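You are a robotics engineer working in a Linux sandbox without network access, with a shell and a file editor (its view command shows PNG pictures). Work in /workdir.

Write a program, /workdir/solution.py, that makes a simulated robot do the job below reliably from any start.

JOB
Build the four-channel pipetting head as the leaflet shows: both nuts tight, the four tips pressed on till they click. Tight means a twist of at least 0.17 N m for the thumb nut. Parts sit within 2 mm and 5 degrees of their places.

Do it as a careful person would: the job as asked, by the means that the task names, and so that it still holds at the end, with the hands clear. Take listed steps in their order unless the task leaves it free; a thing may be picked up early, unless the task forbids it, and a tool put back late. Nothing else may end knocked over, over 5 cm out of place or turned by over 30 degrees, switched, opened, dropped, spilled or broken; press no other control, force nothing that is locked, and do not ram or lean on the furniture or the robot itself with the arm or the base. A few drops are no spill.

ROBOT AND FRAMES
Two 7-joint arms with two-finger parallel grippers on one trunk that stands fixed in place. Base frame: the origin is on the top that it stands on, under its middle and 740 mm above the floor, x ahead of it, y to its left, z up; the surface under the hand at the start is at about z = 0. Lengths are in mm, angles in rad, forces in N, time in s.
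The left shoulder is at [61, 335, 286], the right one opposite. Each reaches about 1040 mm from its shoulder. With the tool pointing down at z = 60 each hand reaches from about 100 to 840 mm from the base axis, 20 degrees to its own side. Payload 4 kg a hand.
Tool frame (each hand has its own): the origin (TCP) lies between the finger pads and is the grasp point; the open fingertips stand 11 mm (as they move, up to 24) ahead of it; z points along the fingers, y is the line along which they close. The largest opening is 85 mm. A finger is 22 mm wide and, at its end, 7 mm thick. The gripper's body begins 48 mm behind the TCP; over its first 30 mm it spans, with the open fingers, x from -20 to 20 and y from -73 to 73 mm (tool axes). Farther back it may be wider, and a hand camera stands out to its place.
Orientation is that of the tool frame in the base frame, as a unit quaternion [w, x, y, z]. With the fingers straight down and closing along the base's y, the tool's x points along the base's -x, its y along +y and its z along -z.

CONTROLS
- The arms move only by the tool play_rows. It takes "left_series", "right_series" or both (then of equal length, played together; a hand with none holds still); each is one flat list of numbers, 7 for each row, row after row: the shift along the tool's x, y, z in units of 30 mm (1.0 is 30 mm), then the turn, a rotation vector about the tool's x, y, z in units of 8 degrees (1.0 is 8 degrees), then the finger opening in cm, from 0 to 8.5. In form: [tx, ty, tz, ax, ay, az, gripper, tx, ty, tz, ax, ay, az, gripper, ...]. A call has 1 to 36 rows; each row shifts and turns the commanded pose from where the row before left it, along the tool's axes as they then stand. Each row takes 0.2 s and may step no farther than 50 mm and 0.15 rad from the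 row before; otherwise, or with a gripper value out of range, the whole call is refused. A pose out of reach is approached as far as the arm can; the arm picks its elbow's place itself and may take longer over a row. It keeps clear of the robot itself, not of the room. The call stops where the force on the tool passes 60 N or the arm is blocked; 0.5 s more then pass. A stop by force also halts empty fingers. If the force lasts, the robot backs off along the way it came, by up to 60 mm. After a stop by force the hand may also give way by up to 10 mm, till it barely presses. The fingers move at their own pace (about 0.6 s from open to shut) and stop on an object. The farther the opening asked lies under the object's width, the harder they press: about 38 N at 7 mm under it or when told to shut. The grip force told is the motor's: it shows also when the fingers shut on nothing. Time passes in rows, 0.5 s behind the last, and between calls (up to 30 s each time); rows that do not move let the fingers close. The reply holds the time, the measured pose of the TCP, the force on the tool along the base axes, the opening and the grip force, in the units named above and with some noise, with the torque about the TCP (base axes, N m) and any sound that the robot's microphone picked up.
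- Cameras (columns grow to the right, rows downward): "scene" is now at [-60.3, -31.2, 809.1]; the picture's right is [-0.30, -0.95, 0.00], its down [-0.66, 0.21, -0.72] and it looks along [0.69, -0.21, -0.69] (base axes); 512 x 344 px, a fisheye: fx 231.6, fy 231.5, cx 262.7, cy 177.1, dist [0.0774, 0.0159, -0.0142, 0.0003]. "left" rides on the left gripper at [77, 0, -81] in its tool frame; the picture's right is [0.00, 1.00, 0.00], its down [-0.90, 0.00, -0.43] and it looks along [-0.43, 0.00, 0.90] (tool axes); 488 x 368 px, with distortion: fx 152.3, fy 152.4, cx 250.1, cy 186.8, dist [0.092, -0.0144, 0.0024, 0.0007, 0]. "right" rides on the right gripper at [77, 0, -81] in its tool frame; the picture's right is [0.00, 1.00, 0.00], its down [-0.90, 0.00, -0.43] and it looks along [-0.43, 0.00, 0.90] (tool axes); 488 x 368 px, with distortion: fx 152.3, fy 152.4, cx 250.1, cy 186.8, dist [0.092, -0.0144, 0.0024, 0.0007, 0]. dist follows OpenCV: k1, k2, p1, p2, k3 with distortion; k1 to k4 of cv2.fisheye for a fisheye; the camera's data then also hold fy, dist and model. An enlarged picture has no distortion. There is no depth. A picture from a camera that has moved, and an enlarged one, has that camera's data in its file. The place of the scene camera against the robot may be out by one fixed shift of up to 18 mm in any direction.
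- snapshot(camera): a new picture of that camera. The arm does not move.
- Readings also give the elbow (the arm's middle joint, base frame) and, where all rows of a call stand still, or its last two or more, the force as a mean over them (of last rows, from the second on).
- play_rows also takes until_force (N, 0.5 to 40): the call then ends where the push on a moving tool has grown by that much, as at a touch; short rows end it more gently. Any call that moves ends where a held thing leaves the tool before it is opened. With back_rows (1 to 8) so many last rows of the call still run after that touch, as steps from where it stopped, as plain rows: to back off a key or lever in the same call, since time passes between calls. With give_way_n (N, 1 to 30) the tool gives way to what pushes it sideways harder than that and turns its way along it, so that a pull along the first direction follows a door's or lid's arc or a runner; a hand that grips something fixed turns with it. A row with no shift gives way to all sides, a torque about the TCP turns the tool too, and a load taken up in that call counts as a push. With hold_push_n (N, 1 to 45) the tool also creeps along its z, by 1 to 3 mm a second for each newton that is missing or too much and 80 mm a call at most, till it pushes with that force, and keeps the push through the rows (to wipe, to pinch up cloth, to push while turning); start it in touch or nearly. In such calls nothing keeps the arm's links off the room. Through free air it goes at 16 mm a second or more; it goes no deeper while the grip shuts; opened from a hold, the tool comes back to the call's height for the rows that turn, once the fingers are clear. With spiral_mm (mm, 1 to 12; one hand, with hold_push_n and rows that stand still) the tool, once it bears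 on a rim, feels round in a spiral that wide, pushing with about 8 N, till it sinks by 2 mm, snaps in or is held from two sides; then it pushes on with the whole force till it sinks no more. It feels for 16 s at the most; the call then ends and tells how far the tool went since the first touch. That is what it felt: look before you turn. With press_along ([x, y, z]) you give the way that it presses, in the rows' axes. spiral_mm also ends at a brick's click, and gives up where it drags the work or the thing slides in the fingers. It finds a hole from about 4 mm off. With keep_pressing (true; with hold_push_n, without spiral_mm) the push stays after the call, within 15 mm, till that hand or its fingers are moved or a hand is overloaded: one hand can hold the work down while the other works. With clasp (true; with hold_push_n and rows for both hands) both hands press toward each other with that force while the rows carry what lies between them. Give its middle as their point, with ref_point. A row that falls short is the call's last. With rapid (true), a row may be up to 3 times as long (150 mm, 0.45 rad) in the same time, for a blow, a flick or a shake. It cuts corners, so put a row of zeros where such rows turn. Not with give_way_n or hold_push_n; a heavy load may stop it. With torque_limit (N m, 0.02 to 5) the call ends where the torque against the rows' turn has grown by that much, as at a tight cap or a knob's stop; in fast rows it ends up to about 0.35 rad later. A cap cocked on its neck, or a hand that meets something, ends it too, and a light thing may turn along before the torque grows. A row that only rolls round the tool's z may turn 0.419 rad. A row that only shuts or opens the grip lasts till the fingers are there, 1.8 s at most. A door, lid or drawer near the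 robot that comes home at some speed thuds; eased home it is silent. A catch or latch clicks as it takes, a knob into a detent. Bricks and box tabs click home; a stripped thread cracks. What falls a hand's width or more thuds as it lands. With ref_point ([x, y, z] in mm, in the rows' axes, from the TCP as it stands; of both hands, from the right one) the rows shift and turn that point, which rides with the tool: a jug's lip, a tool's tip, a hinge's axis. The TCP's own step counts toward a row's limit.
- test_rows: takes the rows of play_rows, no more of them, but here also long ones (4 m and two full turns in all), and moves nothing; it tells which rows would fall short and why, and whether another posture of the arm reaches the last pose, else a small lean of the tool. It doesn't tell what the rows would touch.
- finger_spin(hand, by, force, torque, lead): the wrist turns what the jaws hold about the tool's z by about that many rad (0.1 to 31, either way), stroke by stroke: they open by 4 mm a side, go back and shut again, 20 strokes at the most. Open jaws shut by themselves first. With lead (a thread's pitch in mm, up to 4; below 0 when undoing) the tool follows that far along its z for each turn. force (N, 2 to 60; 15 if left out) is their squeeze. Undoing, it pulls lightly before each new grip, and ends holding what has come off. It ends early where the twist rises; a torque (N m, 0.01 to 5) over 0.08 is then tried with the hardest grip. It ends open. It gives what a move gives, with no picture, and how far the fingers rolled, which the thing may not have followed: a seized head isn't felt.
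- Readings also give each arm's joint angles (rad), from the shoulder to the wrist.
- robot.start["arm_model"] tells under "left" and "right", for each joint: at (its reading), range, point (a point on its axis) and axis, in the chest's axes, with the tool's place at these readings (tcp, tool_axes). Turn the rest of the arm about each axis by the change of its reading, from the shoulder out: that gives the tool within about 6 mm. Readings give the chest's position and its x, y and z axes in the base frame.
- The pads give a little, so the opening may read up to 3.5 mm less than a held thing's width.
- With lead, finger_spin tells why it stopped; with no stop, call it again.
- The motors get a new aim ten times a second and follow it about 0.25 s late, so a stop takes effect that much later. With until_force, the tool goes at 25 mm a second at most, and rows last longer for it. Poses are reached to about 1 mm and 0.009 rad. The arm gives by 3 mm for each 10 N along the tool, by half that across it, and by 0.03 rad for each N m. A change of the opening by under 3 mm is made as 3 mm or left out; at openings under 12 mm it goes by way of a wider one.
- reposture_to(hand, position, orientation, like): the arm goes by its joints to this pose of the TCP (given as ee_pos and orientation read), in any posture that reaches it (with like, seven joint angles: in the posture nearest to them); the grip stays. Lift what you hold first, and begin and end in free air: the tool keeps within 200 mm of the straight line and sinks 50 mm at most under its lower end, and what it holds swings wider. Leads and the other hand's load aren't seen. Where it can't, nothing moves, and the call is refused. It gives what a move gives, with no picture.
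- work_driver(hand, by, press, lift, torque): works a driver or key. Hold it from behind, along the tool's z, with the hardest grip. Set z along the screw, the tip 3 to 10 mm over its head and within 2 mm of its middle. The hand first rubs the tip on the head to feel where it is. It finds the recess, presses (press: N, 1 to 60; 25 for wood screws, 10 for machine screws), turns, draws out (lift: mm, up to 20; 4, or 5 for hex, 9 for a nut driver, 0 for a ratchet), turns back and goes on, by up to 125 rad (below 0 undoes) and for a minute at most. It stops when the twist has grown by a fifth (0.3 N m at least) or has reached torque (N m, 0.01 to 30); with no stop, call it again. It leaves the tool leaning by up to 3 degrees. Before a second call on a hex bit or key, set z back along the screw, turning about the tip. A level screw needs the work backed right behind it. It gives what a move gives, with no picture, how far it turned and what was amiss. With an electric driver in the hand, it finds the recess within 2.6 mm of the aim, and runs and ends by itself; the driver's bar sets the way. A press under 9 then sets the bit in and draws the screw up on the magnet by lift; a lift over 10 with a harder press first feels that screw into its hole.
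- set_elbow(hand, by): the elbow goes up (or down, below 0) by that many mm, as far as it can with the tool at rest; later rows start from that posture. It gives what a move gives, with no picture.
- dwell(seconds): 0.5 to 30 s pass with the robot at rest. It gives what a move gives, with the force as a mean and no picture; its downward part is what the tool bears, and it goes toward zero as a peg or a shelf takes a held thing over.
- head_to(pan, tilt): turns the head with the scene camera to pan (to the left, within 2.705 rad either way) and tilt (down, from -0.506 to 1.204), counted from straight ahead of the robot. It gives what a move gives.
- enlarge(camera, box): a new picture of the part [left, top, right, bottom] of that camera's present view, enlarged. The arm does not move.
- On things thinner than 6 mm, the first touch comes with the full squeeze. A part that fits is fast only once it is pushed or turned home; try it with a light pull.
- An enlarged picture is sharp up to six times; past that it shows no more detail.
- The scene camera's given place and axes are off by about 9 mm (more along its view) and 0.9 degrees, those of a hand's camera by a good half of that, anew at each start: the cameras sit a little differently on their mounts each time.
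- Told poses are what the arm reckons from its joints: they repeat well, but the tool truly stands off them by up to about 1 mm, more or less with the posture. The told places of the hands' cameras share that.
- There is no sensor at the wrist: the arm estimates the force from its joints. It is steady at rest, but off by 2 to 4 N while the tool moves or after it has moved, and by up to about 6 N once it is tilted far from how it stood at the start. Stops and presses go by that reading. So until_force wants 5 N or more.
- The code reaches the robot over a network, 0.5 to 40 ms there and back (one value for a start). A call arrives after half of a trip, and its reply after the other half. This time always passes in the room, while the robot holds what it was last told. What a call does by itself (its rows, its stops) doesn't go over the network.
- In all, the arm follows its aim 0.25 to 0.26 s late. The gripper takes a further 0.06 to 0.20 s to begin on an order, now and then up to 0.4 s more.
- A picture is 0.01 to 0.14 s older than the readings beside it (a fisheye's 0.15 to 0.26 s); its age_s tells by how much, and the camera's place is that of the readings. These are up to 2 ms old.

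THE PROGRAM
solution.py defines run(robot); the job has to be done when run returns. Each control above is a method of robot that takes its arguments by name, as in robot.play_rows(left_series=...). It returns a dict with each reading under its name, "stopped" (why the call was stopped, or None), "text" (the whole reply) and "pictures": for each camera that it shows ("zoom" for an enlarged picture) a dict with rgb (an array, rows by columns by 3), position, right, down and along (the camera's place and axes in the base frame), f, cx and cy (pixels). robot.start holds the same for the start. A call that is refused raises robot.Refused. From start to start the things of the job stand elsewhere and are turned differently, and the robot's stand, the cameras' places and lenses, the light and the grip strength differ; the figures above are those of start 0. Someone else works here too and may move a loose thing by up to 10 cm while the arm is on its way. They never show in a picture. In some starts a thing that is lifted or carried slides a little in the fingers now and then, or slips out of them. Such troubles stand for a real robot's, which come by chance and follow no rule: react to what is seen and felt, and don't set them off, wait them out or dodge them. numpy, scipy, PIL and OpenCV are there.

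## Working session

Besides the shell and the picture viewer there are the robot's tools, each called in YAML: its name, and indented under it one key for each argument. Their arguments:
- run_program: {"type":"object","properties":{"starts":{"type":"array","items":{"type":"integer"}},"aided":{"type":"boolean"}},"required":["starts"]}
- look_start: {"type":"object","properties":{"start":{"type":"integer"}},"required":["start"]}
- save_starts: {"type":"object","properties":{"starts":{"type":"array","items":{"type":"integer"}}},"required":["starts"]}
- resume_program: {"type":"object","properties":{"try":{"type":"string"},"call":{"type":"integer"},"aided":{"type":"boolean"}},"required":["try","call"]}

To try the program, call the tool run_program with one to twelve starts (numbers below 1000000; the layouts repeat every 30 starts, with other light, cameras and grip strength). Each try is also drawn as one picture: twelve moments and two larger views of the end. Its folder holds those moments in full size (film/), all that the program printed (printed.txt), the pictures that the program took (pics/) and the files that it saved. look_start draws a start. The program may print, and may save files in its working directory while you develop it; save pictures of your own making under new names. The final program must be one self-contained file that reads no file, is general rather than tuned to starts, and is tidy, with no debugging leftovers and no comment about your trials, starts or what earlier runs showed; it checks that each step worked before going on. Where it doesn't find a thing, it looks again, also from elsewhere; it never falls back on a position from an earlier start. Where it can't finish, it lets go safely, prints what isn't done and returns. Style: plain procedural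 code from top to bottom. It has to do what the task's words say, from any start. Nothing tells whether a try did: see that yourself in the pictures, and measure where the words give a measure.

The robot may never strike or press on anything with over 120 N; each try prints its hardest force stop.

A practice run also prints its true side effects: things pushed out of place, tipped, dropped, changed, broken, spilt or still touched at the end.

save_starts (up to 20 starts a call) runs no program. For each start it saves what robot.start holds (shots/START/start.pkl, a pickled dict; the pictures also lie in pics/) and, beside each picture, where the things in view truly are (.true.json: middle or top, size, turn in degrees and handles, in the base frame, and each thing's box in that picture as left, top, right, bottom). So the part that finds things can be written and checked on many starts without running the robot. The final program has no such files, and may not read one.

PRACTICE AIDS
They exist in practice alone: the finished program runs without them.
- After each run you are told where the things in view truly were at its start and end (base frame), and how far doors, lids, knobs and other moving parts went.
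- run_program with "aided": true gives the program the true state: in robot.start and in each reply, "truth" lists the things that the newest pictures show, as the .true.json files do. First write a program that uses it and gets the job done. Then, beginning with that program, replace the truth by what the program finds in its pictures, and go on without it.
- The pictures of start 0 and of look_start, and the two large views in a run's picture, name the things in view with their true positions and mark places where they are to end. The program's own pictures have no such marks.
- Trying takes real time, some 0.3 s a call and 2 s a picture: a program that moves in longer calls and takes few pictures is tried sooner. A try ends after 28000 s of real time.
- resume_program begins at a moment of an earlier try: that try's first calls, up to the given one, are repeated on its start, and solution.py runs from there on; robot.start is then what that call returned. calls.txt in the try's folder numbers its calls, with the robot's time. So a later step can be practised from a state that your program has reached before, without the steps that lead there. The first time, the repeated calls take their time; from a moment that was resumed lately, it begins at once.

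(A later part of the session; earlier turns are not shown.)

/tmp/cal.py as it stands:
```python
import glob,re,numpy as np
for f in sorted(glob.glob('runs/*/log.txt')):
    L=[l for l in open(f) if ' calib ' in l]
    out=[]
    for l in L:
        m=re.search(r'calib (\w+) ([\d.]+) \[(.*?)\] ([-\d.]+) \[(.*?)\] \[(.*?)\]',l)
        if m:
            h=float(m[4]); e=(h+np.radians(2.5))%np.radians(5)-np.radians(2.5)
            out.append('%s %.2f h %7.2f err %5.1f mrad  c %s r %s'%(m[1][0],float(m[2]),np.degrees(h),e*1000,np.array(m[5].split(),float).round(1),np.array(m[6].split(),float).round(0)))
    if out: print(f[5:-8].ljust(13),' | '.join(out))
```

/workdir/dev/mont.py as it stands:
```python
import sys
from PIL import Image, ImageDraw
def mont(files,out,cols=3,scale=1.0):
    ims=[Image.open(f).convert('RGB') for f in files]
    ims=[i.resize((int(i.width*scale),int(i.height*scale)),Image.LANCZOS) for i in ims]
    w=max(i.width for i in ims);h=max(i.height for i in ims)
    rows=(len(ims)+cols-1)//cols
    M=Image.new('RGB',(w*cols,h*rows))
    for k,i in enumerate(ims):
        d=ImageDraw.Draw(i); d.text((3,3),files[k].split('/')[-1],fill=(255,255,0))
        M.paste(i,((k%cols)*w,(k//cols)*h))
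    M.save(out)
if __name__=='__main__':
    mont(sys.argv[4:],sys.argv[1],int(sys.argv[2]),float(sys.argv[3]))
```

```bash
cd /workdir; python3 /tmp/cal.py | grep ^039; for d in runs/039_*; do echo "== $d"; grep -v "reposture\| calib " $d/log.txt | cut -c1-170; done
```

```text
039_start131  l 0.68 h  -90.02 err  -0.3 mrad  c [ 5.5  0.2 -0.9] r [10. 11.  2.] | r 0.74 h  -90.16 err  -2.8 mrad  c [ 4.6 -3.3  1.2] r [  4.   2. -10.]
039_start158  l 0.69 h  -89.86 err   2.5 mrad  c [ 2.3  3.6 -1.8] r [-6. -6.  2.] | r 0.71 h  -90.01 err  -0.2 mrad  c [-0.1 -5.3  2.3] r [-8.  7. -7.]
039_start203  l 0.69 h  -89.87 err   2.3 mrad  c [ 4.8  4.8 -3. ] r [  2. -10.  -0.] | r 0.77 h  -90.15 err  -2.6 mrad  c [ 1.1 -1.  11.8] r [-1. -2.  0.]
039_start204  l 0.82 h  -89.97 err   0.5 mrad  c [ 0.1 -5.9  1.5] r [ 9.  4. -1.] | r 0.81 h  -90.10 err  -1.7 mrad  c [ 1.3 -0.1 -6.2] r [  8.   7. -19.]
039_start35   l 0.77 h  -89.95 err   0.9 mrad  c [-3.   2.7 -0.8] r [ 1. -5.  8.] | r 0.75 h  -90.07 err  -1.3 mrad  c [0.2 3.3 3.8] r [ 4. -8.  3.]
039_start41   l 0.76 h  -89.90 err   1.7 mrad  c [ 2.4  1.2 -0.1] r [-2. -7. -4.] | r 0.76 h  -90.05 err  -0.8 mrad  c [ 8.1 -3.4  5. ] r [-4.  0. 14.]
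039_start47   l 0.74 h  -45.08 err  -1.4 mrad  c [ 1.9  1.3 11.9] r [ 5.  3. -8.] | r 0.77 h  -45.03 err  -0.6 mrad  c [-2.5  5.   2.2] r [-8. -6.  5.]
039_start76   l 0.62 h  -90.07 err  -1.3 mrad  c [ 3.8 -2.2 10.4] r [ 4.  7. -7.] | r 0.71 h  -90.16 err  -2.8 mrad  c [4.4 4.3 0.5] r [ 2.  6. -2.]
== runs/039_start131
   0.0 c0 MODE 2
  68.1 c43     set_elbow left 70.0 [ 0.7   0.48 -0.43  1.91  0.27  0.81  1.79] [271.3, -9.6, 135.2]
 104.0 c65     set_elbow right 105.7 [ 0.7   0.44 -0.38  1.96  0.23  0.78  1.82] [270.0, -9.5, 134.8]
 130.0 c95 update scene 0.45  gone [] missing [] 003_upd.jpg 146s
 169.3 c102 locate guide right 0.74 [369.56 205.11  14.  ] tilt 0.00 moved [ 0.65 -1.15  0.  ] TRUE d=[-0.44 -0.89  0.  ] tilt 0 004_loc.jpg
 169.3 c103 grasp guide right hold [ 0.   0.  22.4] lean -0.00 tilt 0.00 roll 0.71 strain 0.01
 173.3 c106   feel 9  off [-0.56  0.19  0.4 ] F [-0.6, -0.4, -0.4] 
 181.7 c112   held 1 0.56 0.55 d [ 0.01 -0.12  0.71] dlean 0.000 open 30.0 TRUE d=[ 0.29 -1.01  0.5 ] tilt 0 005_held.jpg
 181.7 c112 PRINT Trying again: forced: does not go in.
 189.3 c117   held 1 0.63 0.64 d [ 0.02 -0.09  0.43] dlean 0.000 open 30.0 TRUE d=[-1.17  0.19  0.  ] tilt 0 006_held.jpg
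 192.3 c119   feel 8  off [-0.69 -0.36 -0.1 ] F [-0.4, -0.5, -0.3] foot 2.2
 196.0 c122 seat guide 0.73 [-0.1   0.28 -0.08] TRUE d=[-0.57  0.09  0.27] tilt 0 007_seat.jpg real 492
 196.0 c122 set_down guide [ 503.44 -445.9     0.27] 0.00
 200.3 c129 locate guide right 0.75 [ 503.45 -445.57    0.  ] tilt 0.00 moved [ 0.02  0.35 -0.27] TRUE d=[-0.55  0.43  0.  ] tilt 0 008_loc.jpg
 200.3 c130 grasp guide right hold [ 0.   0.  24.2] lean -0.00 tilt 0.00 roll 1.26 strain 0.04
 204.3 c133   feel 9  off [-0.15  0.47  0.4 ] F [0.0, 0.4, 0.4] 
 213.8 c139   held 1 0.59 0.58 d [-0.02 -0.01 -0.05] dlean 0.000 open 30.0 TRUE d=[-0.27 -0.07 -0.4 ] tilt 0 009_held.jpg
 222.2 c141   feel 9 touch off [ 0.18 -0.29  2.5 ] F [0.5, -0.1, -1.8] foot 62.0
 226.0 c144 seat guide 0.61 [ 0.03 -0.34  0.1 ] TRUE d=[-0.38 -0.63 -0.  ] tilt 0 010_seat.jpg real 565
 226.0 c144 PRINT ok mode 2
== runs/039_start158
   0.0 c0 MODE 2
  68.4 c44     set_elbow left 70.3 [ 0.71  0.47 -0.41  1.92  0.25  0.81  1.81] [267.8, -5.4, 135.7]
 128.9 c95 update scene 0.45  gone [] missing [] 003_upd.jpg 148s
 168.5 c102 locate guide left 0.76 [401.99 275.93  14.  ] tilt 0.00 moved [-0.21 -0.43  0.  ] TRUE d=[-0.01 -0.07  0.  ] tilt 0 004_loc.jpg
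 168.5 c103 grasp guide left hold [ 0.   0.  22.4] lean -0.00 tilt 0.00 roll 1.41 strain 0.64
 172.6 c106   feel 9  off [0.01 0.97 0.8 ] F [-2.6, -0.4, -1.6] 
 184.7 c113   held 1 0.26 0.58 d [ 0.04 -0.18  4.11] dlean 0.000 open 30.0 TRUE d=[-0.11  0.46  4.21] tilt 0 005_held.jpg
 186.6 c116   held 2 0.25 0.58 d [ 0.07 -0.21  4.04] dlean 0.000 open 30.0 TRUE d=[0.19 0.26 4.31] tilt 0 006_held.jpg
 188.6 c118   SLID [0.07 0.   4.04] 0.000
 188.6 c118 PRINT Trying again: forced: does not go in.
 196.9 c123   held 1 0.66 0.66 d [ 0.04 -0.15 -0.12] dlean 0.000 open 30.0 TRUE d=[ 0.36  0.19 -0.34] tilt 0 007_held.jpg
 199.9 c125   feel 8  off [ 0.72 -0.33  0.66] F [-0.8, -0.8, 0.2] foot -0.0
 203.6 c128 seat guide 0.77 [ 0.23 -0.14 -0.04] TRUE d=[ 0.06 -0.31  0.05] tilt 0 008_seat.jpg real 543
 203.6 c128 set_down guide [530.05 454.68   0.05] 0.00
 207.9 c135 locate guide left 0.81 [530.36 454.31   0.  ] tilt 0.00 moved [ 0.3  -0.38 -0.05] TRUE d=[ 0.36 -0.69 -0.  ] tilt 0 009_loc.jpg
 207.9 c136 grasp guide left hold [ 0.   0.  24.2] lean -0.00 tilt 0.00 roll -1.40 strain 0.00
 212.0 c139   feel 9  off [-0.46  0.29  0.3 ] F [-1.2, -1.3, -0.3] 
 221.8 c145   held 1 0.59 0.59 d [-0.04 -0.21 -0.2 ] dlean 0.000 open 30.0 TRUE d=[-0.44 -0.89 -0.3 ] tilt 0 010_held.jpg
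 230.2 c147   feel 9 touch off [-0.18  0.06  2.6 ] F [-1.8, 0.4, -2.0] foot 62.1
 233.8 c150 seat guide 0.57 [-0.18  0.13  0.01] TRUE d=[-0.22 -0.29  0.  ] tilt 0 011_seat.jpg real 620
 233.8 c150 PRINT ok mode 2
== runs/039_start203
   0.0 c0 MODE 0
  70.3 c45     set_elbow left 72.2 [ 0.67  0.42 -0.54  2.04  0.32  0.76  1.73] [227.9, 11.3, 135.3]
 131.5 c96 update scene 0.45  gone [] missing ['cylinder'] 003_upd.jpg 145s
 170.3 c100 update right 0.45  gone [] missing [] 004_upd.jpg 4s
 170.3 c100     new cylinder [258.58  85.79   8.  ] tilt 0.00 TRUE d=[-0.42 -1.21 -0.35] tilt 0
 190.4 c110 locate guide left 0.76 [354.23 284.1   14.  ] tilt 0.00 moved [0.88 0.07 0.  ] TRUE d=[0.23 0.1  0.  ] tilt 0 005_loc.jpg
 190.4 c111 grasp guide left hold [ 0.   0.  22.4] lean -0.00 tilt 0.00 roll -1.25 strain 0.94
 194.5 c114   feel 9  off [ 0.67 -0.1   0.  ] F [1.9, 1.0, 0.5] 
 203.3 c120   held 1 0.54 0.56 d [-0.01 -0.25  0.21] dlean 0.000 open 30.0 TRUE d=[ 0.73  0.09 -0.2 ] tilt 0 006_held.jpg
 203.3 c120 PRINT Trying again: forced: does not go in.
 210.2 c125   held 1 0.68 0.70 d [ 0.   -0.27  0.25] dlean 0.000 open 30.0 TRUE d=[0.18 0.19 0.1 ] tilt 0 007_held.jpg
 213.2 c127   feel 8  off [0.53 0.21 1.1 ] F [3.7, 1.5, 3.5] foot 14.4
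 216.9 c130 seat guide 0.70 [ 0.4  -0.29 -0.15] TRUE d=[-0.22  0.39  0.43] tilt 0 008_seat.jpg real 553
 216.9 c130 set_down guide [354.79 284.41  14.43] 0.00
 221.3 c137 locate guide left 0.75 [355.25 284.25  14.  ] tilt 0.00 moved [ 0.47 -0.14 -0.43] TRUE d=[0.25 0.25 0.  ] tilt 0 009_loc.jpg
 221.3 c138 grasp guide left hold [ 0.   0.  22.4] lean -0.00 tilt 0.00 roll -1.25 strain 0.93
 225.4 c141   feel 9  off [-0.15 -0.25  0.3 ] F [1.2, -0.5, 2.4] 
 234.2 c147   held 1 0.56 0.58 d [ 0.01 -0.27  0.29] dlean 0.000 open 30.0 TRUE d=[ 0.02  0.43 -0.4 ] tilt 0 010_held.jpg
 242.6 c149   feel 9 touch off [-0.07  0.07  2.7 ] F [3.0, 1.1, 1.5] foot 62.2
 246.2 c152 seat guide 0.60 [0.01 0.13 0.03] TRUE d=[ 0.77 -0.17 -0.  ] tilt 0 011_seat.jpg real 628
 246.2 c152 PRINT ok mode 0
== runs/039_start204
   0.0 c0 MODE 1
 127.3 c93 update scene 0.45  gone [] missing [] 003_upd.jpg 138s
 166.6 c100 locate guide left 0.86 [461.33 112.49  14.  ] tilt 0.00 moved [0.23 2.15 0.  ] TRUE d=[0.33 0.49 0.  ] tilt 0 004_loc.jpg
 166.6 c101 grasp guide left hold [ 0.   0.  22.4] lean -0.00 tilt 0.00 roll -0.47 strain 0.00
 170.8 c104   feel 9  off [0.07 0.91 0.7 ] F [0.8, -0.7, 0.5] 
 179.6 c110   held 1 0.37 0.68 d [ 0.01 -0.24  4.03] dlean 0.000 open 30.1 TRUE d=[0.43 0.39 4.1 ] tilt 0 005_held.jpg
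 181.6 c113   held 2 0.33 0.68 d [ 0.   -0.34  4.13] dlean 0.000 open 30.1 TRUE d=[0.43 0.29 3.3 ] tilt 0 006_held.jpg
 183.7 c115   SLID [0.   0.   4.13] 0.000
 183.7 c115 PRINT Trying again: forced: does not go in.
 190.5 c119 PRINT Trying again: forced: cannot be set down.
 192.1 c120 LET_DOWN
 211.7 c126   feel 9 touch off [-1.29 -1.67  7.82] F [0.3, -0.1, 2.4] foot -0.3
 215.3 c128 let down at [578.4 302.4  26.9]
 221.8 c146 update scene 0.3 masked gone [] missing [] 007_upd.jpg 6s
 221.8 c146     new guide [564.35 293.93  14.  ] tilt 0.00 TRUE d=[-14.65  -8.07  14.  ] tilt 0
 238.5 c153 locate guide left 0.48 [552.45 303.99  -0.  ] tilt 0.00 moved [-11.9   10.07 -14.  ] TRUE d=[-26.55   1.99   0.  ] tilt 0 008_loc.jpg
 238.5 c154 grasp guide left hold [ 0.   0.  24.2] lean -0.00 tilt 0.00 roll 0.00 strain 0.00
 242.9 c157   feel 9  off [ 0.25 -0.09 -0.  ] F [1.0, 0.2, 0.9] 
 252.8 c163   held 1 0.30 0.29 d [-0.01 -0.3  -0.13] dlean 0.000 open 30.1 TRUE d=[ 0.4  26.59  0.4 ] tilt 0 009_held.jpg
 260.7 c165   feel 9 touch off [-0.01  0.86 11.7 ] F [0.6, 0.4, 2.2] foot 71.2
 265.7 c170   held 1 0.01 0.12 d [6.68 0.02 9.54] dlean 0.610 open 30.1 TRUE d=[  0.03  18.54 -18.7 ] tilt 42 010_held.jpg
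 273.6 c172   feel 9 touch off [ 0.69 -0.14 12.4 ] F [0.8, 1.1, 2.1] foot 71.9
 284.7 c175   feel 9 touch off [-0.62  1.39 12.1 ] F [0.3, -0.1, 1.6] foot 71.6
 295.7 c178   feel 9 touch off [ 0.45 -1.34 13.3 ] F [0.7, 1.3, 2.5] foot 72.8
 300.7 c183   held 1 -0.00 0.09 d [ 6.85 -0.01  8.64] dlean 0.610 open 30.1 TRUE d=[  0.13  18.86 -17.9 ] tilt 42 011_held.jpg
 308.6 c185   feel 9 touch off [-0.55  0.33 12.9 ] F [0.7, 0.5, 1.5] foot 72.4
 319.6 c188   feel 9 touch off [ 0.69 -0.57 13.7 ] F [0.4, 0.0, 2.1] foot 73.2
 330.7 c191   feel 9 touch off [-0.28  0.46 13.9 ] F [-0.7, 1.0, 1.7] foot 73.4
 335.7 c196   held 1 -0.01 0.09 d [ 6.43  0.1  14.84] dlean 0.613 open 30.1 TRUE d=[  0.    18.83 -18.2 ] tilt 43 012_held.jpg
 343.6 c198   feel 9 touch off [-0.18  0.09 13.6 ] F [0.8, 0.7, 2.8] foot 73.1
 354.8 c201   feel 9 touch off [-0.14 -0.33 12.3 ] F [0.0, -0.7, 0.5] foot 71.8
 366.0 c204   feel 9 touch off [ 0.25 -0.09 11.  ] F [0.5, -0.6, 1.3] foot 70.5
 371.0 c209   held 1 0.00 0.14 d [ 5.69 -0.04 -0.19] dlean 0.594 open 30.1 TRUE d=[  0.4   19.53 -17.7 ] tilt 40 013_held.jpg
 378.9 c211   feel 9 touch off [ 0.48  1.21 12.7 ] F [1.1, 1.3, 1.9] foot 72.2
 390.0 c214   feel 9 touch off [-0.59 -0.15 14.1 ] F [0.6, 1.7, 1.9] foot 73.6
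 400.7 c217   feel 9 touch off [-0.08 -0.8  14.1 ] F [-0.4, 0.9, 2.3] foot 73.6
 405.5 c222   held 1 -0.01 0.09 d [ 6.49 -0.04 15.33] dlean 0.601 open 30.1 TRUE d=[  0.17  18.32 -18.9 ] tilt 43 014_held.jpg
 413.4 c224   feel 9 touch off [-0.31  0.01 13.6 ] F [1.6, 0.4, 3.0] foot 73.1
 416.7 c225 PRINT Trying again: the guide plate does not go in.
 425.1 c230   held 1 0.04 0.08 d [0.07 0.05 7.78] dlean 0.000 open 30.1 TRUE d=[ -9.81  21.81 -10.8 ] tilt 23 015_held.jpg
 428.2 c232   feel 8  off [ 1.04 -0.4   0.4 ] F [1.2, 0.0, 4.5] foot -0.3
 432.3 c235 seat guide 0.48 [ 0.01  0.68 -0.03] TRUE d=[-10.41  24.41   0.47] tilt 0 016_seat.jpg real 1025
 432.3 c235 set_down guide [581.58 304.42   0.47] 0.01
 436.9 c242 locate guide left 0.46 [581.57 304.85   0.  ] tilt 0.00 moved [-0.02  0.44 -0.47] TRUE d=[-10.43  24.85   0.  ] tilt 0 017_loc.jpg
 436.9 c243 grasp guide left hold [ 0.   0.  24.2] lean -0.00 tilt 0.00 roll -1.09 strain 0.00
 441.1 c246   feel 9  off [-0.37  0.05  0.1 ] F [0.7, 0.4, 2.8] 
 451.4 c252   held 1 0.31 0.32 d [-0.02 -0.17 -0.29] dlean 0.000 open 30.1 TRUE d=[ 0.79 25.82  0.4 ] tilt 1 018_held.jpg
 459.4 c254   feel 9 touch off [-0.41  0.92 11.  ] F [0.2, -0.1, 2.6] foot 70.5
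 464.4 c259   held 1 -0.01 0.13 d [ 6.37  0.19 -3.68] dlean 0.626 open 30.1 TRUE d=[ -0.43  18.16 -18.5 ] tilt 41 019_held.jpg
 472.3 c261   feel 9 touch off [ 0.09 -0.68 12.1 ] F [0.3, -0.2, 2.8] foot 71.6
 483.4 c264   feel 9 touch off [-0.02  0.05 11.4 ] F [1.5, 1.7, 2.2] foot 70.9
 494.7 c267   feel 9 touch off [ 0.35 -0.08 10.6 ] F [1.3, 1.2, 2.4] foot 70.1
 499.7 c272   held 1 -0.01 0.13 d [ 6.38  0.12 -3.41] dlean 0.621 open 30.1 TRUE d=[ -0.03  18.95 -19.2 ] tilt 41 020_held.jpg
 507.6 c274   feel 9 touch off [ 0.35  0.59 10.9 ] F [1.1, 0.0, 1.9] foot 70.4
 518.7 c277   feel 9 touch off [ 0.09 -0.11 12.  ] F [-0.1, 1.7, 3.4] foot 71.5
 529.9 c280   feel 9 touch off [ 0.12 -0.48 12.7 ] F [0.7, -0.1, 2.5] foot 72.2
 534.8 c285   held 1 -0.01 0.08 d [ 5.75 -0.04 13.75] dlean 0.607 open 30.1 TRUE d=[ -0.4   18.85 -19.8 ] tilt 43 021_held.jpg
 542.8 c287   feel 9 touch off [-0.18 -0.15 12.1 ] F [0.7, 1.1, 2.3] foot 71.6
 554.1 c290   feel 9 touch off [ 0.06 -0.87 10.8 ] F [1.1, -0.7, 2.0] foot 70.3
 565.4 c293   feel 9 touch off [0.15 0.18 9.8 ] F [1.7, -1.1, 3.2] foot 69.3
 567.4 c294   feel 12 touch off [0.15 0.48 9.3 ] F [1.2, -1.2, 1.2] foot 68.8
 571.3 c297 seat guide 0.12 [-0.84  1.07 -0.21] TRUE d=[  1.41  15.6  -24.  ] tilt 38 022_seat.jpg real 1347
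 575.1 c300 seat guide 0.03 [-1.37  0.6   0.04] TRUE d=[  1.41  15.6  -24.  ] tilt 38 023_seat.jpg real 1353
 575.1 c300 PRINT Trying again: the guide plate is not in its place.
 582.2 c318 update scene 0.3 masked gone [] missing ['guide'] 024_upd.jpg 6s
 600.0 c323 seat guide 0.18 [-0.7   0.64 -0.04] TRUE d=[  1.33  15.88 -24.  ] tilt 38 025_seat.jpg real 1406
 601.9 c326 update left 0.3 masked gone [] missing ['guide'] 026_upd.jpg 0s
 607.0 c329 update left 0.3 masked gone [] missing ['guide'] 027_upd.jpg 1s
 612.4 c332 update left 0.3 masked gone [] missing ['guide'] 028_upd.jpg 0s
 619.0 c335 update left 0.3 masked gone [] missing ['guide'] 029_upd.jpg 1s
 631.0 c341 update right 0.3 masked gone [] missing ['guide'] 030_upd.jpg 1s
 636.2 c344 update right 0.3 masked gone [] missing ['guide'] 031_upd.jpg 1s
 651.2 c348 update right 0.3 masked gone [] missing ['guide'] 032_upd.jpg 1s
 661.5 c352 update right 0.3 masked gone [] missing ['guide'] 033_upd.jpg 1s
 668.5 c355 update right 0.3 masked gone [] missing ['guide'] 034_upd.jpg 1s
 678.3 c359 update right 0.3 masked gone [] missing ['guide'] 035_upd.jpg 1s
 683.1 c362 update right 0.3 masked gone [] missing ['guide'] 036_upd.jpg 1s
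 696.4 c366 update right 0.3 masked gone [] missing ['guide'] 037_upd.jpg 1s
 709.8 c370 update right 0.3 masked gone [] missing ['guide'] 038_upd.jpg 1s
 716.0 c373 update right 0.3 masked gone [] missing ['guide'] 039_upd.jpg 1s
 723.5 c376 update right 0.3 masked gone [] missing ['guide'] 040_upd.jpg 1s
 723.5 c377     set_elbow right 726.0 [ 0.75  0.28 -0.75  2.    0.22  1.24  1.36] [126.8, -93.8, 213.3]
 732.4 c380 update right 0.3 masked gone [] missing ['guide'] 041_upd.jpg 1s
 736.8 c383 update right 0.3 masked gone [] missing ['guide'] 042_upd.jpg 1s
 740.8 c386 update right 0.3 masked gone [] missing ['guide'] 043_upd.jpg 1s
 748.0 c389 update right 0.3 masked gone [] missing ['guide'] 044_upd.jpg 1s
 751.9 c392 update right 0.3 masked gone [] missing ['guide'] 045_upd.jpg 0s
 764.6 c398 update left 0.3 masked gone [] missing ['guide'] 046_upd.jpg 1s
 764.6 c398 update scene 0.45  gone [] missing ['guide'] 047_upd.jpg 6s
 777.4 c401 update left 0.45  gone [] missing ['guide'] 048_upd.jpg 1s
 782.6 c404 update left 0.45  gone [] missing ['guide'] 049_upd.jpg 1s
 794.5 c410 update right 0.45  gone [] missing ['guide'] 050_upd.jpg 1s
 800.3 c413 update right 0.45  gone [] missing ['guide'] 051_upd.jpg 1s
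 803.5 c416 update right 0.45  gone [] missing ['guide'] 052_upd.jpg 1s
 819.8 c420 update right 0.45  gone [] missing ['guide'] 053_upd.jpg 1s
 827.4 c423 update right 0.45  gone [] missing ['guide'] 054_upd.jpg 1s
 832.6 c426 update right 0.45  gone [] missing ['guide'] 055_upd.jpg 1s
 841.9 c430 update right 0.45  gone [] missing ['guide'] 056_upd.jpg 0s
 857.0 c434 update right 0.45  gone [] missing ['guide'] 057_upd.jpg 1s
 864.4 c437 update right 0.45  gone [] missing ['guide'] 058_upd.jpg 1s
 870.6 c440 update right 0.45  gone [] missing ['guide'] 059_upd.jpg 1s
 875.6 c443 update right 0.45  gone [] missing ['guide'] 060_upd.jpg 1s
 880.4 c446 update right 0.45  gone [] missing ['guide'] 061_upd.jpg 1s
 887.9 c449 update right 0.45  gone [] missing ['guide'] 062_upd.jpg 1s
 894.4 c452 update right 0.45  gone [] missing ['guide'] 063_upd.jpg 1s
 894.4 c453     set_elbow right 897.2 [ 1.12  0.59 -0.21  1.5  -0.17  0.93  1.38] [157.7, 211.4, 187.7]
 902.0 c456 update right 0.45  gone [] missing ['guide'] 064_upd.jpg 0s
 906.7 c459 update right 0.45  gone [] missing ['guide'] 065_upd.jpg 1s
 909.9 c462 update right 0.45  gone [] missing ['guide'] 066_upd.jpg 1s
 919.4 c466 update right 0.45  gone [] missing ['guide'] 067_upd.jpg 1s
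 923.3 c469 update right 0.45  gone [] missing ['guide'] 068_upd.jpg 1s
 923.3 c469 update scene 0.3  gone [] missing ['guide'] 069_upd.jpg 5s
 935.5 c472 update right 0.3  gone [] missing ['guide'] 070_upd.jpg 1s
 945.0 c476 update right 0.3  gone [] missing ['guide'] 071_upd.jpg 1s
 952.3 c479 update right 0.3  gone [] missing ['guide'] 072_upd.jpg 1s
 957.8 c482 update right 0.3  gone [] missing ['guide'] 073_upd.jpg 1s
 964.8 c485 update right 0.3  gone [] missing ['guide'] 074_upd.jpg 0s
 967.9 c488 update right 0.3  gone [] missing ['guide'] 075_upd.jpg 1s
 984.0 c492 update right 0.3  gone [] missing ['guide'] 076_upd.jpg 1s
 993.8 c496 update right 0.3  gone [] missing ['guide'] 077_upd.jpg 1s
 997.2 c499 update right 0.3  gone [] missing ['guide'] 078_upd.jpg 1s
1004.0 c502 update right 0.3  gone [] missing ['guide'] 079_upd.jpg 1s
1019.4 c506 update right 0.3  gone [] missing ['guide'] 080_upd.jpg 0s
1026.7 c509 update right 0.3  gone [] missing ['guide'] 081_upd.jpg 1s
1033.0 c512 update right 0.3  gone [] missing ['guide'] 082_upd.jpg 1s
1038.0 c515 update right 0.3  gone [] missing ['guide'] 083_upd.jpg 1s
1042.9 c518 update right 0.3  gone [] missing ['guide'] 084_upd.jpg 1s
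1050.3 c521 update right 0.3  gone [] missing ['guide'] 085_upd.jpg 1s
1057.0 c524 update right 0.3  gone [] missing ['guide'] 086_upd.jpg 1s
1066.5 c528 update right 0.3  gone [] missing ['guide'] 087_upd.jpg 1s
1079.8 c534 update left 0.3  gone [] missing ['guide'] 088_upd.jpg 1s
1083.5 c537 update left 0.3  gone [] missing ['guide'] 089_upd.jpg 1s
1086.5 c540 update left 0.3  gone [] missing ['guide'] 090_upd.jpg 1s
1086.5 c540 PRINT Stopped a guide plate could not be found
== runs/039_start35
   0.0 c0 MODE 0
  66.9 c43     set_elbow left 69.1 [ 0.65  0.41 -0.17  1.99  0.1   0.76  1.95] [328.2, 64.5, 135.0]
 127.2 c94 update scene 0.45  gone [] missing [] 003_upd.jpg 93s
 167.0 c101 locate guide left 0.85 [486.79 310.79  14.  ] tilt 0.00 moved [0.05 0.23 0.  ] TRUE d=[-0.21 -0.21  0.  ] tilt 0 004_loc.jpg
 167.0 c102 grasp guide left hold [-4.  -0.  22.4] lean -0.00 tilt 0.00 roll 1.36 strain 0.14
 171.2 c105   feel 9  off [0.54 0.33 0.5 ] F [0.1, -1.6, 3.2] 
 179.8 c111   held 1 0.66 0.66 d [-0.04  0.09 -0.27] dlean 0.000 open 30.1 TRUE d=[ 0.39  0.73 -0.2 ] tilt 0 005_held.jpg
 179.8 c111 PRINT Trying again: forced: does not go in.
 186.5 c116   held 1 0.74 0.73 d [-0.05  0.08 -0.31] dlean 0.000 open 30.1 TRUE d=[-0.19  0.73  0.31] tilt 0 006_held.jpg
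 189.6 c118   feel 8  off [ 0.27 -0.02  0.7 ] F [0.0, -1.5, 2.7] foot 14.0
 193.2 c121 seat guide 0.82 [-0.17 -0.41 -0.09] TRUE d=[0.11 0.73 0.14] tilt 0 007_seat.jpg real 439
 193.2 c121 set_down guide [487.11 310.73  14.14] 0.00
 197.6 c128 locate guide left 0.85 [486.84 310.14  14.  ] tilt 0.00 moved [-0.26 -0.59 -0.14] TRUE d=[-0.16  0.14  0.  ] tilt 0 008_loc.jpg
 197.6 c129 grasp guide left hold [-4.   0.  22.4] lean -0.00 tilt 0.00 roll 1.37 strain 0.14
 201.7 c132   feel 9  off [-0.1   0.28  0.6 ] F [1.1, -0.8, 2.0] 
 210.5 c138   held 1 0.71 0.69 d [0.03 0.09 0.12] dlean 0.000 open 30.1 TRUE d=[ 0.51  0.01 -0.4 ] tilt 0 009_held.jpg
 218.5 c140   feel 9  off [ 0.55 -0.16  2.5 ] F [-0.3, -0.9, 9.4] foot 62.0
 222.8 c143 seat guide 0.67 [0.24 0.17 0.27] TRUE d=[-0.35 -0.53 -0.  ] tilt 0 010_seat.jpg real 507
 222.8 c143 PRINT ok mode 0
== runs/039_start41
   0.0 c0 MODE 1
  68.2 c43     set_elbow left 69.9 [ 0.69  0.5  -0.39  1.86  0.26  0.83  1.81] [292.7, -14.2, 134.8]
 101.5 c62     set_elbow right 103.5 [ 0.45  0.31 -0.64  1.71  0.2   1.18  1.85] [292.6, -14.8, 260.4]
 130.8 c95 update scene 0.45  gone [] missing [] 003_upd.jpg 130s
 171.0 c102 locate guide right 0.76 [369.74 205.75  14.  ] tilt 0.00 moved [0.34 0.16 0.  ] TRUE d=[-0.26 -0.25  0.  ] tilt 0 004_loc.jpg
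 171.0 c103 grasp guide right hold [ 0.   0.  22.4] lean -0.00 tilt 0.00 roll 0.71 strain 0.02
 175.2 c106   feel 9  off [0.26 0.55 0.4 ] F [-0.2, 0.7, -0.5] 
 183.1 c112   held 1 0.53 0.55 d [-0.01  0.17  0.58] dlean 0.000 open 30.0 TRUE d=[-0.15 -0.66  0.4 ] tilt 0 005_held.jpg
 183.1 c112 PRINT Trying again: forced: does not go in.
 190.4 c116 PRINT Trying again: forced: cannot be set down.
 191.9 c117 LET_DOWN
 209.5 c121   feel 9 touch off [-1.02  1.13  3.38] F [0.6, 1.0, 0.6] foot 0.5
 213.2 c123 let down at [ 503.7 -443.7   23.3]
 219.4 c141 update scene 0.3 masked gone [] missing [] 006_upd.jpg 6s
 219.4 c141     new guide [ 496.63 -438.48   14.  ] tilt 0.00 TRUE d=[-7.37  5.52 14.  ] tilt 0
 238.0 c150 locate guide right 0.73 [ 503.5  -443.82    0.  ] tilt 0.00 moved [  6.87  -5.35 -14.  ] TRUE d=[-0.5   0.18 -0.  ] tilt 0 007_loc.jpg
 238.0 c151 grasp guide right hold [ 0.   0.  24.2] lean -0.00 tilt 0.00 roll -0.00 strain 0.05
 242.2 c154   feel 9  off [0.5  1.62 0.2 ] F [1.4, 1.5, 1.6] 
 252.2 c160   held 1 0.51 0.52 d [-0.03  0.16 -0.12] dlean 0.000 open 30.0 TRUE d=[ 0.23 -0.23 -0.1 ] tilt 0 008_held.jpg
 260.3 c162   feel 9  off [-0.03 -0.04  2.3 ] F [0.0, -0.2, 7.2] foot 61.8
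 264.4 c165 seat guide 0.57 [ 0.13 -0.33  0.26] TRUE d=[-0.17  0.04 -0.  ] tilt 0 009_seat.jpg real 647
 264.4 c165 PRINT ok mode 1
== runs/039_start47
   0.0 c0 MODE 3
 127.2 c93 update scene 0.45  gone [] missing ['tip'] 003_upd.jpg 141s
 166.0 c97 update right 0.45  gone [] missing ['tip'] 004_upd.jpg 0s
 170.1 c100 update right 0.45  gone [] missing ['tip'] 005_upd.jpg 0s
 170.1 c101     test_rows right hand would fall short: row 25, 26, 27, 28, 29, 30, 31, 32, 33, 34, 35, 36 (row 25: the arm would meet the robot's body; short by 20.0 mm a
 170.1 c102     test_rows right hand would fall short: row 16, 17, 18, 19, 20, 21, 22, 23 (row 16: the arm would meet the robot's body; short by 33.0 mm and 0.14 rad; no 
 170.1 c103     test_rows right hand would fall short: row 20, 21, 22, 23, 24, 25, 26, 27, 28 (row 20: the arm would meet the robot's body; short by 13.0 mm and 0.052 rad
 170.1 c104     test_rows right hand would fall short: row 15, 16, 17, 18, 19, 20, 21 (row 15: the arm would meet the robot's body; short by 36.0 mm and 0.209 rad; no cle
 170.1 c105     test_rows right hand would fall short: row 16, 17, 18, 19, 20, 21, 22, 23, 24, 25, 26 (row 16: the arm would meet the robot's body; short by 28.0 mm and 0
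 170.1 c106     test_rows right hand would fall short: row 23, 24, 25, 26, 27, 28 (row 23: the arm would meet the robot's body; short by 50.0 mm and 0.192 rad; no clear p
 170.1 c107     test_rows right hand would fall short: row 21, 22, 23, 24, 25, 26, 27, 28, 29 (row 21: the arm would meet the robot's body; short by 28.0 mm and 0.105 rad
 170.1 c108     test_rows right hand would fall short: row 25, 26, 27, 28, 29, 30, 31, 32, 33, 34, 35, 36 (row 25: the arm would meet the robot's body; short by 19.0 mm a
 170.1 c109     test_rows right hand would fall short: row 20, 21, 22 (row 20: the arm would meet the robot's body; short by 3.0 mm and 0.0 rad; another posture of the ar
 170.1 c110     test_rows right hand would fall short: row 21, 22, 23, 24, 25, 26, 27, 28, 29 (row 21: the arm would meet the robot's body; short by 35.0 mm and 0.087 rad
 170.1 c111     test_rows right hand would fall short: row 23, 24, 25, 26, 27, 28, 29, 30, 31, 32, 33, 34 (row 23: the arm would meet the robot's body; short by 4.0 mm an
 183.8 c117   MOVEFAIL right at [ -78.2 -115.8  235.2] goal [-175.83 -114.34  218.75] [-0.   -0.    0.01] [ 0.86 -0.03 -1.22  2.12 -0.03  1.03 -0.53] ["right joints allow
 183.8 c118     test_rows right hand would fall short: row 4, 5, 6, 7, 8, 9, 10, 11, 12, 13, 14, 15, 16, 17, 18, 19, 20, 21, 22, 23, 24, 25 (row 4: the arm would meet the
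 183.8 c119     test_rows right hand would fall short: row 1, 2, 3, 4, 5, 6, 7, 8, 9, 10, 11, 12, 13, 14, 15, 16, 17, 18, 19, 20, 21, 22 (row 1: the arm would meet the ro
 183.8 c120     test_rows right hand would fall short: row 1, 2, 3, 4, 5, 6 (row 1: the arm would meet the robot's body; short by 11.0 mm and 0.0 rad; another posture of 
 198.9 c126 update left 0.45  gone [] missing ['tip'] 006_upd.jpg 0s
 204.0 c129 update left 0.45  gone [] missing ['tip'] 007_upd.jpg 0s
 211.2 c132 update left 0.45  gone [] missing ['tip'] 008_upd.jpg 0s
 216.1 c135 update left 0.45  gone [] missing ['tip'] 009_upd.jpg 0s
 221.0 c138 update left 0.45  gone [] missing ['tip'] 010_upd.jpg 0s
 228.9 c141 update left 0.45  gone [] missing ['tip'] 011_upd.jpg 0s
 246.1 c149 update right 0.45  gone [] missing ['tip'] 012_upd.jpg 0s
 260.6 c156 update left 0.45  gone [] missing ['tip'] 013_upd.jpg 0s
 274.0 c162 update right 0.45  gone [] missing ['tip'] 014_upd.jpg 0s
 279.3 c165 update right 0.45  gone [] missing ['tip'] 015_upd.jpg 0s
 293.1 c169 update right 0.45  gone [] missing [] 016_upd.jpg 0s
 293.1 c169     new tip [ 400.25 -338.59   12.  ] tilt 0.00 TRUE d=[ 0.25 -0.59 -0.  ] tilt 0
 301.8 c176 locate piston right 0.65 [179.26  44.24   4.  ] tilt 0.00 moved [-2.74  1.99  0.  ] TRUE d=[ 0.26  0.24 -0.5 ] tilt 0 017_loc.jpg
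 301.8 c177 grasp piston right hold [ 0.   0.  82.2] lean -0.00 tilt 0.00 roll -1.76 strain 0.06
 306.3 c180   feel 9  off [0.44 0.16 0.8 ] F [-1.3, -1.6, 0.9] 
 314.1 c186   held 1 0.48 0.50 d [-0.01  0.12 -0.01] dlean 0.000 open 7.9 TRUE d=[-0.18  0.23  0.1 ] tilt 0 018_held.jpg
 314.1 c186 PRINT Trying again: forced: does not go in.
 320.8 c190 PRINT Trying again: forced: cannot be set down.
 322.3 c191 LET_DOWN
 335.6 c194   feel 9 touch off [ 1.36  0.29 62.9 ] F [-1.7, -0.7, 2.4] foot -0.0
 339.2 c196 let down at [ 532.4 -169.6   82.9]
 344.3 c214 update scene 0.3 masked gone [] missing [] 019_upd.jpg 5s
 344.3 c214     new piston [ 530.84 -169.56    0.  ] tilt 0.00 TRUE d=[ 318.84 -186.56   -4.5 ] tilt 0
 362.9 c223 locate piston right 0.62 [146.79  70.85   4.  ] tilt 0.00 moved [-0.86 -0.16  0.  ] TRUE d=[-0.21 -0.15 -0.5 ] tilt 0 020_loc.jpg
 362.9 c224 grasp piston right hold [ 0.   0.  82.2] lean -0.00 tilt 0.00 roll -1.66 strain 0.00
 367.4 c227   feel 9  off [0.91 1.55 0.1 ] F [-0.5, -1.2, 0.8] 
 375.7 c233   held 1 0.44 0.46 d [-0.02  0.11 -0.1 ] dlean 0.000 open 7.9 TRUE d=[ 0.28 -0.2  -0.2 ] tilt 0 021_held.jpg
 380.3 c235   feel 9  off [-0.1  0.4  2.5] F [-1.4, -1.4, 7.8] foot 20.0
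 384.4 c238 seat piston 0.64 [-0.45  0.54  0.04] TRUE d=[ 0.6  -0.54 -0.5 ] tilt 0 022_seat.jpg real 809
 384.4 c238 PRINT ok mode 3
== runs/039_start76
   0.0 c0 MODE 1
  69.4 c43     set_elbow left 71.1 [ 0.73  0.52 -0.44  1.83  0.28  0.85  1.79] [274.5, -34.6, 136.5]
 131.5 c95 update scene 0.45  gone [] missing ['cylinder'] 003_upd.jpg 145s
 169.7 c98 update right 0.45  gone [] missing ['cylinder'] 004_upd.jpg 3s
 177.8 c101 update right 0.45  gone [] missing ['cylinder'] 005_upd.jpg 1s
 182.8 c104 update right 0.45  gone [] missing ['cylinder'] 006_upd.jpg 3s
 202.1 c111 update left 0.45  gone [] missing ['cylinder'] 007_upd.jpg 5s
 213.7 c114 update left 0.45  gone [] missing ['cylinder'] 008_upd.jpg 5s
 223.5 c117 update left 0.45  gone [] missing [] 009_upd.jpg 4s
 223.5 c117     new cylinder [ 203.6  -433.83    0.  ] tilt 0.00 TRUE d=[-0.4   0.17 -0.35] tilt 0
 236.5 c124 locate guide left 0.70 [384.42 239.95  14.  ] tilt 0.00 moved [-1.15 -4.43  0.  ] TRUE d=[ 0.42 -0.05  0.  ] tilt 0 010_loc.jpg
 236.5 c125 grasp guide left hold [ 0.   0.  22.4] lean -0.00 tilt 0.00 roll -1.34 strain 0.69
 240.7 c128   feel 9  off [ 0.38 -0.45  0.7 ] F [0.4, -2.6, 0.5] 
 249.8 c134   held 1 0.55 0.55 d [ 0.01 -0.04 -0.21] dlean 0.000 open 30.0 TRUE d=[ 0.47 -0.11 -0.6 ] tilt 0 011_held.jpg
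 249.8 c134 PRINT Trying again: forced: does not go in.
 257.7 c138 PRINT Trying again: forced: cannot be set down.
 259.2 c139 LET_DOWN
 280.5 c144   feel 9 touch off [-0.93 -0.45  3.58] F [1.0, -0.6, 3.1] foot 0.6
 284.2 c146 let down at [  28.7 -170.1   23.7]
 293.7 c164 update scene 0.3 masked gone [] missing [] 012_upd.jpg 5s
 293.7 c164     new guide [  26.88 -168.92   14.  ] tilt 0.00 TRUE d=[-2.12  1.08 14.  ] tilt 0
 314.7 c172 locate guide left 0.64 [  29.38 -170.1     0.  ] tilt 0.00 moved [  2.5   -1.18 -14.  ] TRUE d=[ 0.38 -0.1   0.  ] tilt 0 013_loc.jpg
 314.7 c173 grasp guide left hold [ 0.   0.  24.2] lean -0.00 tilt 0.00 roll -1.30 strain 0.00
 319.9 c176   feel 9 touch off [-0.28 -0.1   5.9 ] F [-0.2, -0.2, 1.4] 
 323.4 c178 PRINT Trying again: the fingers did not get round the guide plate.
 332.8 c196 update scene 0.3 masked gone [] missing [] 014_upd.jpg 6s
 332.8 c196     new guide [  93.99 -147.33   14.  ] tilt 0.00 TRUE d=[-4.01  1.67 14.  ] tilt 0
 356.8 c208 locate guide left 0.68 [  97.43 -148.65    0.  ] tilt 0.00 moved [  3.43  -1.32 -14.  ] TRUE d=[-0.57  0.35  0.  ] tilt 0 015_loc.jpg
 356.8 c209 grasp guide left hold [ 0.   0.  24.2] lean -0.00 tilt 0.00 roll 1.71 strain 0.01
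 361.0 c212   feel 9  off [ 1.47  1.25 -0.9 ] F [-1.2, -1.8, -0.2] 
 371.2 c218   held 1 0.50 0.50 d [ 0.02 -0.08  0.26] dlean 0.000 open 30.0 TRUE d=[0.23 0.01 0.31] tilt 0 016_held.jpg
 379.7 c220   feel 9 touch off [ 0.25 -0.22  2.6 ] F [-0.6, -1.8, 0.9] foot 62.1
 383.4 c223 seat guide 0.41 [ 0.48 -0.36  0.24] TRUE d=[-0.04 -0.13 -0.  ] tilt 0 017_seat.jpg real 905
 383.4 c223 PRINT ok mode 1
 383.4 c224     set_elbow left 385.3 [ 0.73  0.56 -0.45  1.8   0.31  0.85  0.25] [280.6, -46.6, 130.8]
```

```bash
cd /workdir && grep -n "def resting" -A8 src/*.py | cut -c1-160; ls runs/039_start204/pics/*.png | sed -n 44,62p | tr '\n' ' '; cat runs/039_start204/pics/$(ls runs/039_start204/pics | grep zoom.json | grep -v true | sed -n 52p); grep " calib " runs/039_start204/log.txt; ls runs/039_start204/dbg | head -14; python3 dev/mont.py /tmp/m1.jpg 1 1.0 runs/039_start204/dbg/008_loc.jpg runs/039_start41/dbg/007_loc.jpg; cat runs/03[1-4]*/log.txt | grep -c "locate \(guide\|clamp\)"; ls runs/03[1-4]*/dbg/*_loc.pkl | wc -l
```

```text
src/d_survey.py:64:def resting(job, view, kind, pose, floor=None):
src/d_survey.py-65-    """The pose moved along the line of sight till the part rests on what is under it."""
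src/d_survey.py-66-    middle, lowest = middle_of(kind, pose), lowest_point(kind, pose)
src/d_survey.py-67-    pixel, rise = project(job, view, middle), middle[2] - lowest[2]
src/d_survey.py-68-    if floor is None:
src/d_survey.py-69-        floor = support_under(job, point_seen(job, view, pixel, rise + 4) + lowest - middle)
src/d_survey.py-70-    return shifted(pose, point_seen(job, view, pixel, rise + floor) - middle)
src/d_survey.py-71-
src/d_survey.py-72-
runs/039_start204/pics/103_zoom.png runs/039_start204/pics/104_zoom.png runs/039_start204/pics/105_zoom.png runs/039_start204/pics/106_zoom.png runs/039_start204/pics/107_zoom.png runs/039_start204/pics/108_zoom.png runs/039_start204/pics/109_zoom.png runs/039_start204/pics/114_zoom.png runs/039_start204/pics/118_zoom.png runs/039_start204/pics/129_zoom.png runs/039_start204/pics/132_zoom.png runs/039_start204/pics/154_zoom.png runs/039_start204/pics/155_zoom.png runs/039_start204/pics/156_zoom.png runs/039_start204/pics/157_zoom.png runs/039_start204/pics/158_zoom.png runs/039_start204/pics/159_zoom.png runs/039_start204/pics/160_zoom.png runs/039_start204/pics/161_zoom.png {"position": [-83.0, -0.1, 778.5], "right": [-0.0014, -1.0, 0.0], "down": [-0.8913, 0.0012, -0.4534], "along": [0.4534, -0.0006, -0.8913], "f": 939.5, "cx": -135.1, "cy": -63.8, "age_s": 0.198}  75.3 c48 calib left 0.82 [ 330.41 -145.4     0.  ] -1.5703 [ 0.1  -5.91  1.46] [ 8.94  3.97 -1.1 ] 001_calib.jpg
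 121.4 c75 calib right 0.81 [ 330.25 -144.84    0.  ] -1.5725 [ 1.31 -0.11 -6.17] [  8.27   7.03 -19.06] 002_calib.jpg
001_calib.jpg
001_calib.pkl
002_calib.jpg
002_calib.pkl
003_upd.jpg
004_loc.jpg
005_held.jpg
006_held.jpg
007_upd.jpg
008_loc.jpg
009_held.jpg
010_held.jpg
011_held.jpg
012_held.jpg
65
691
```

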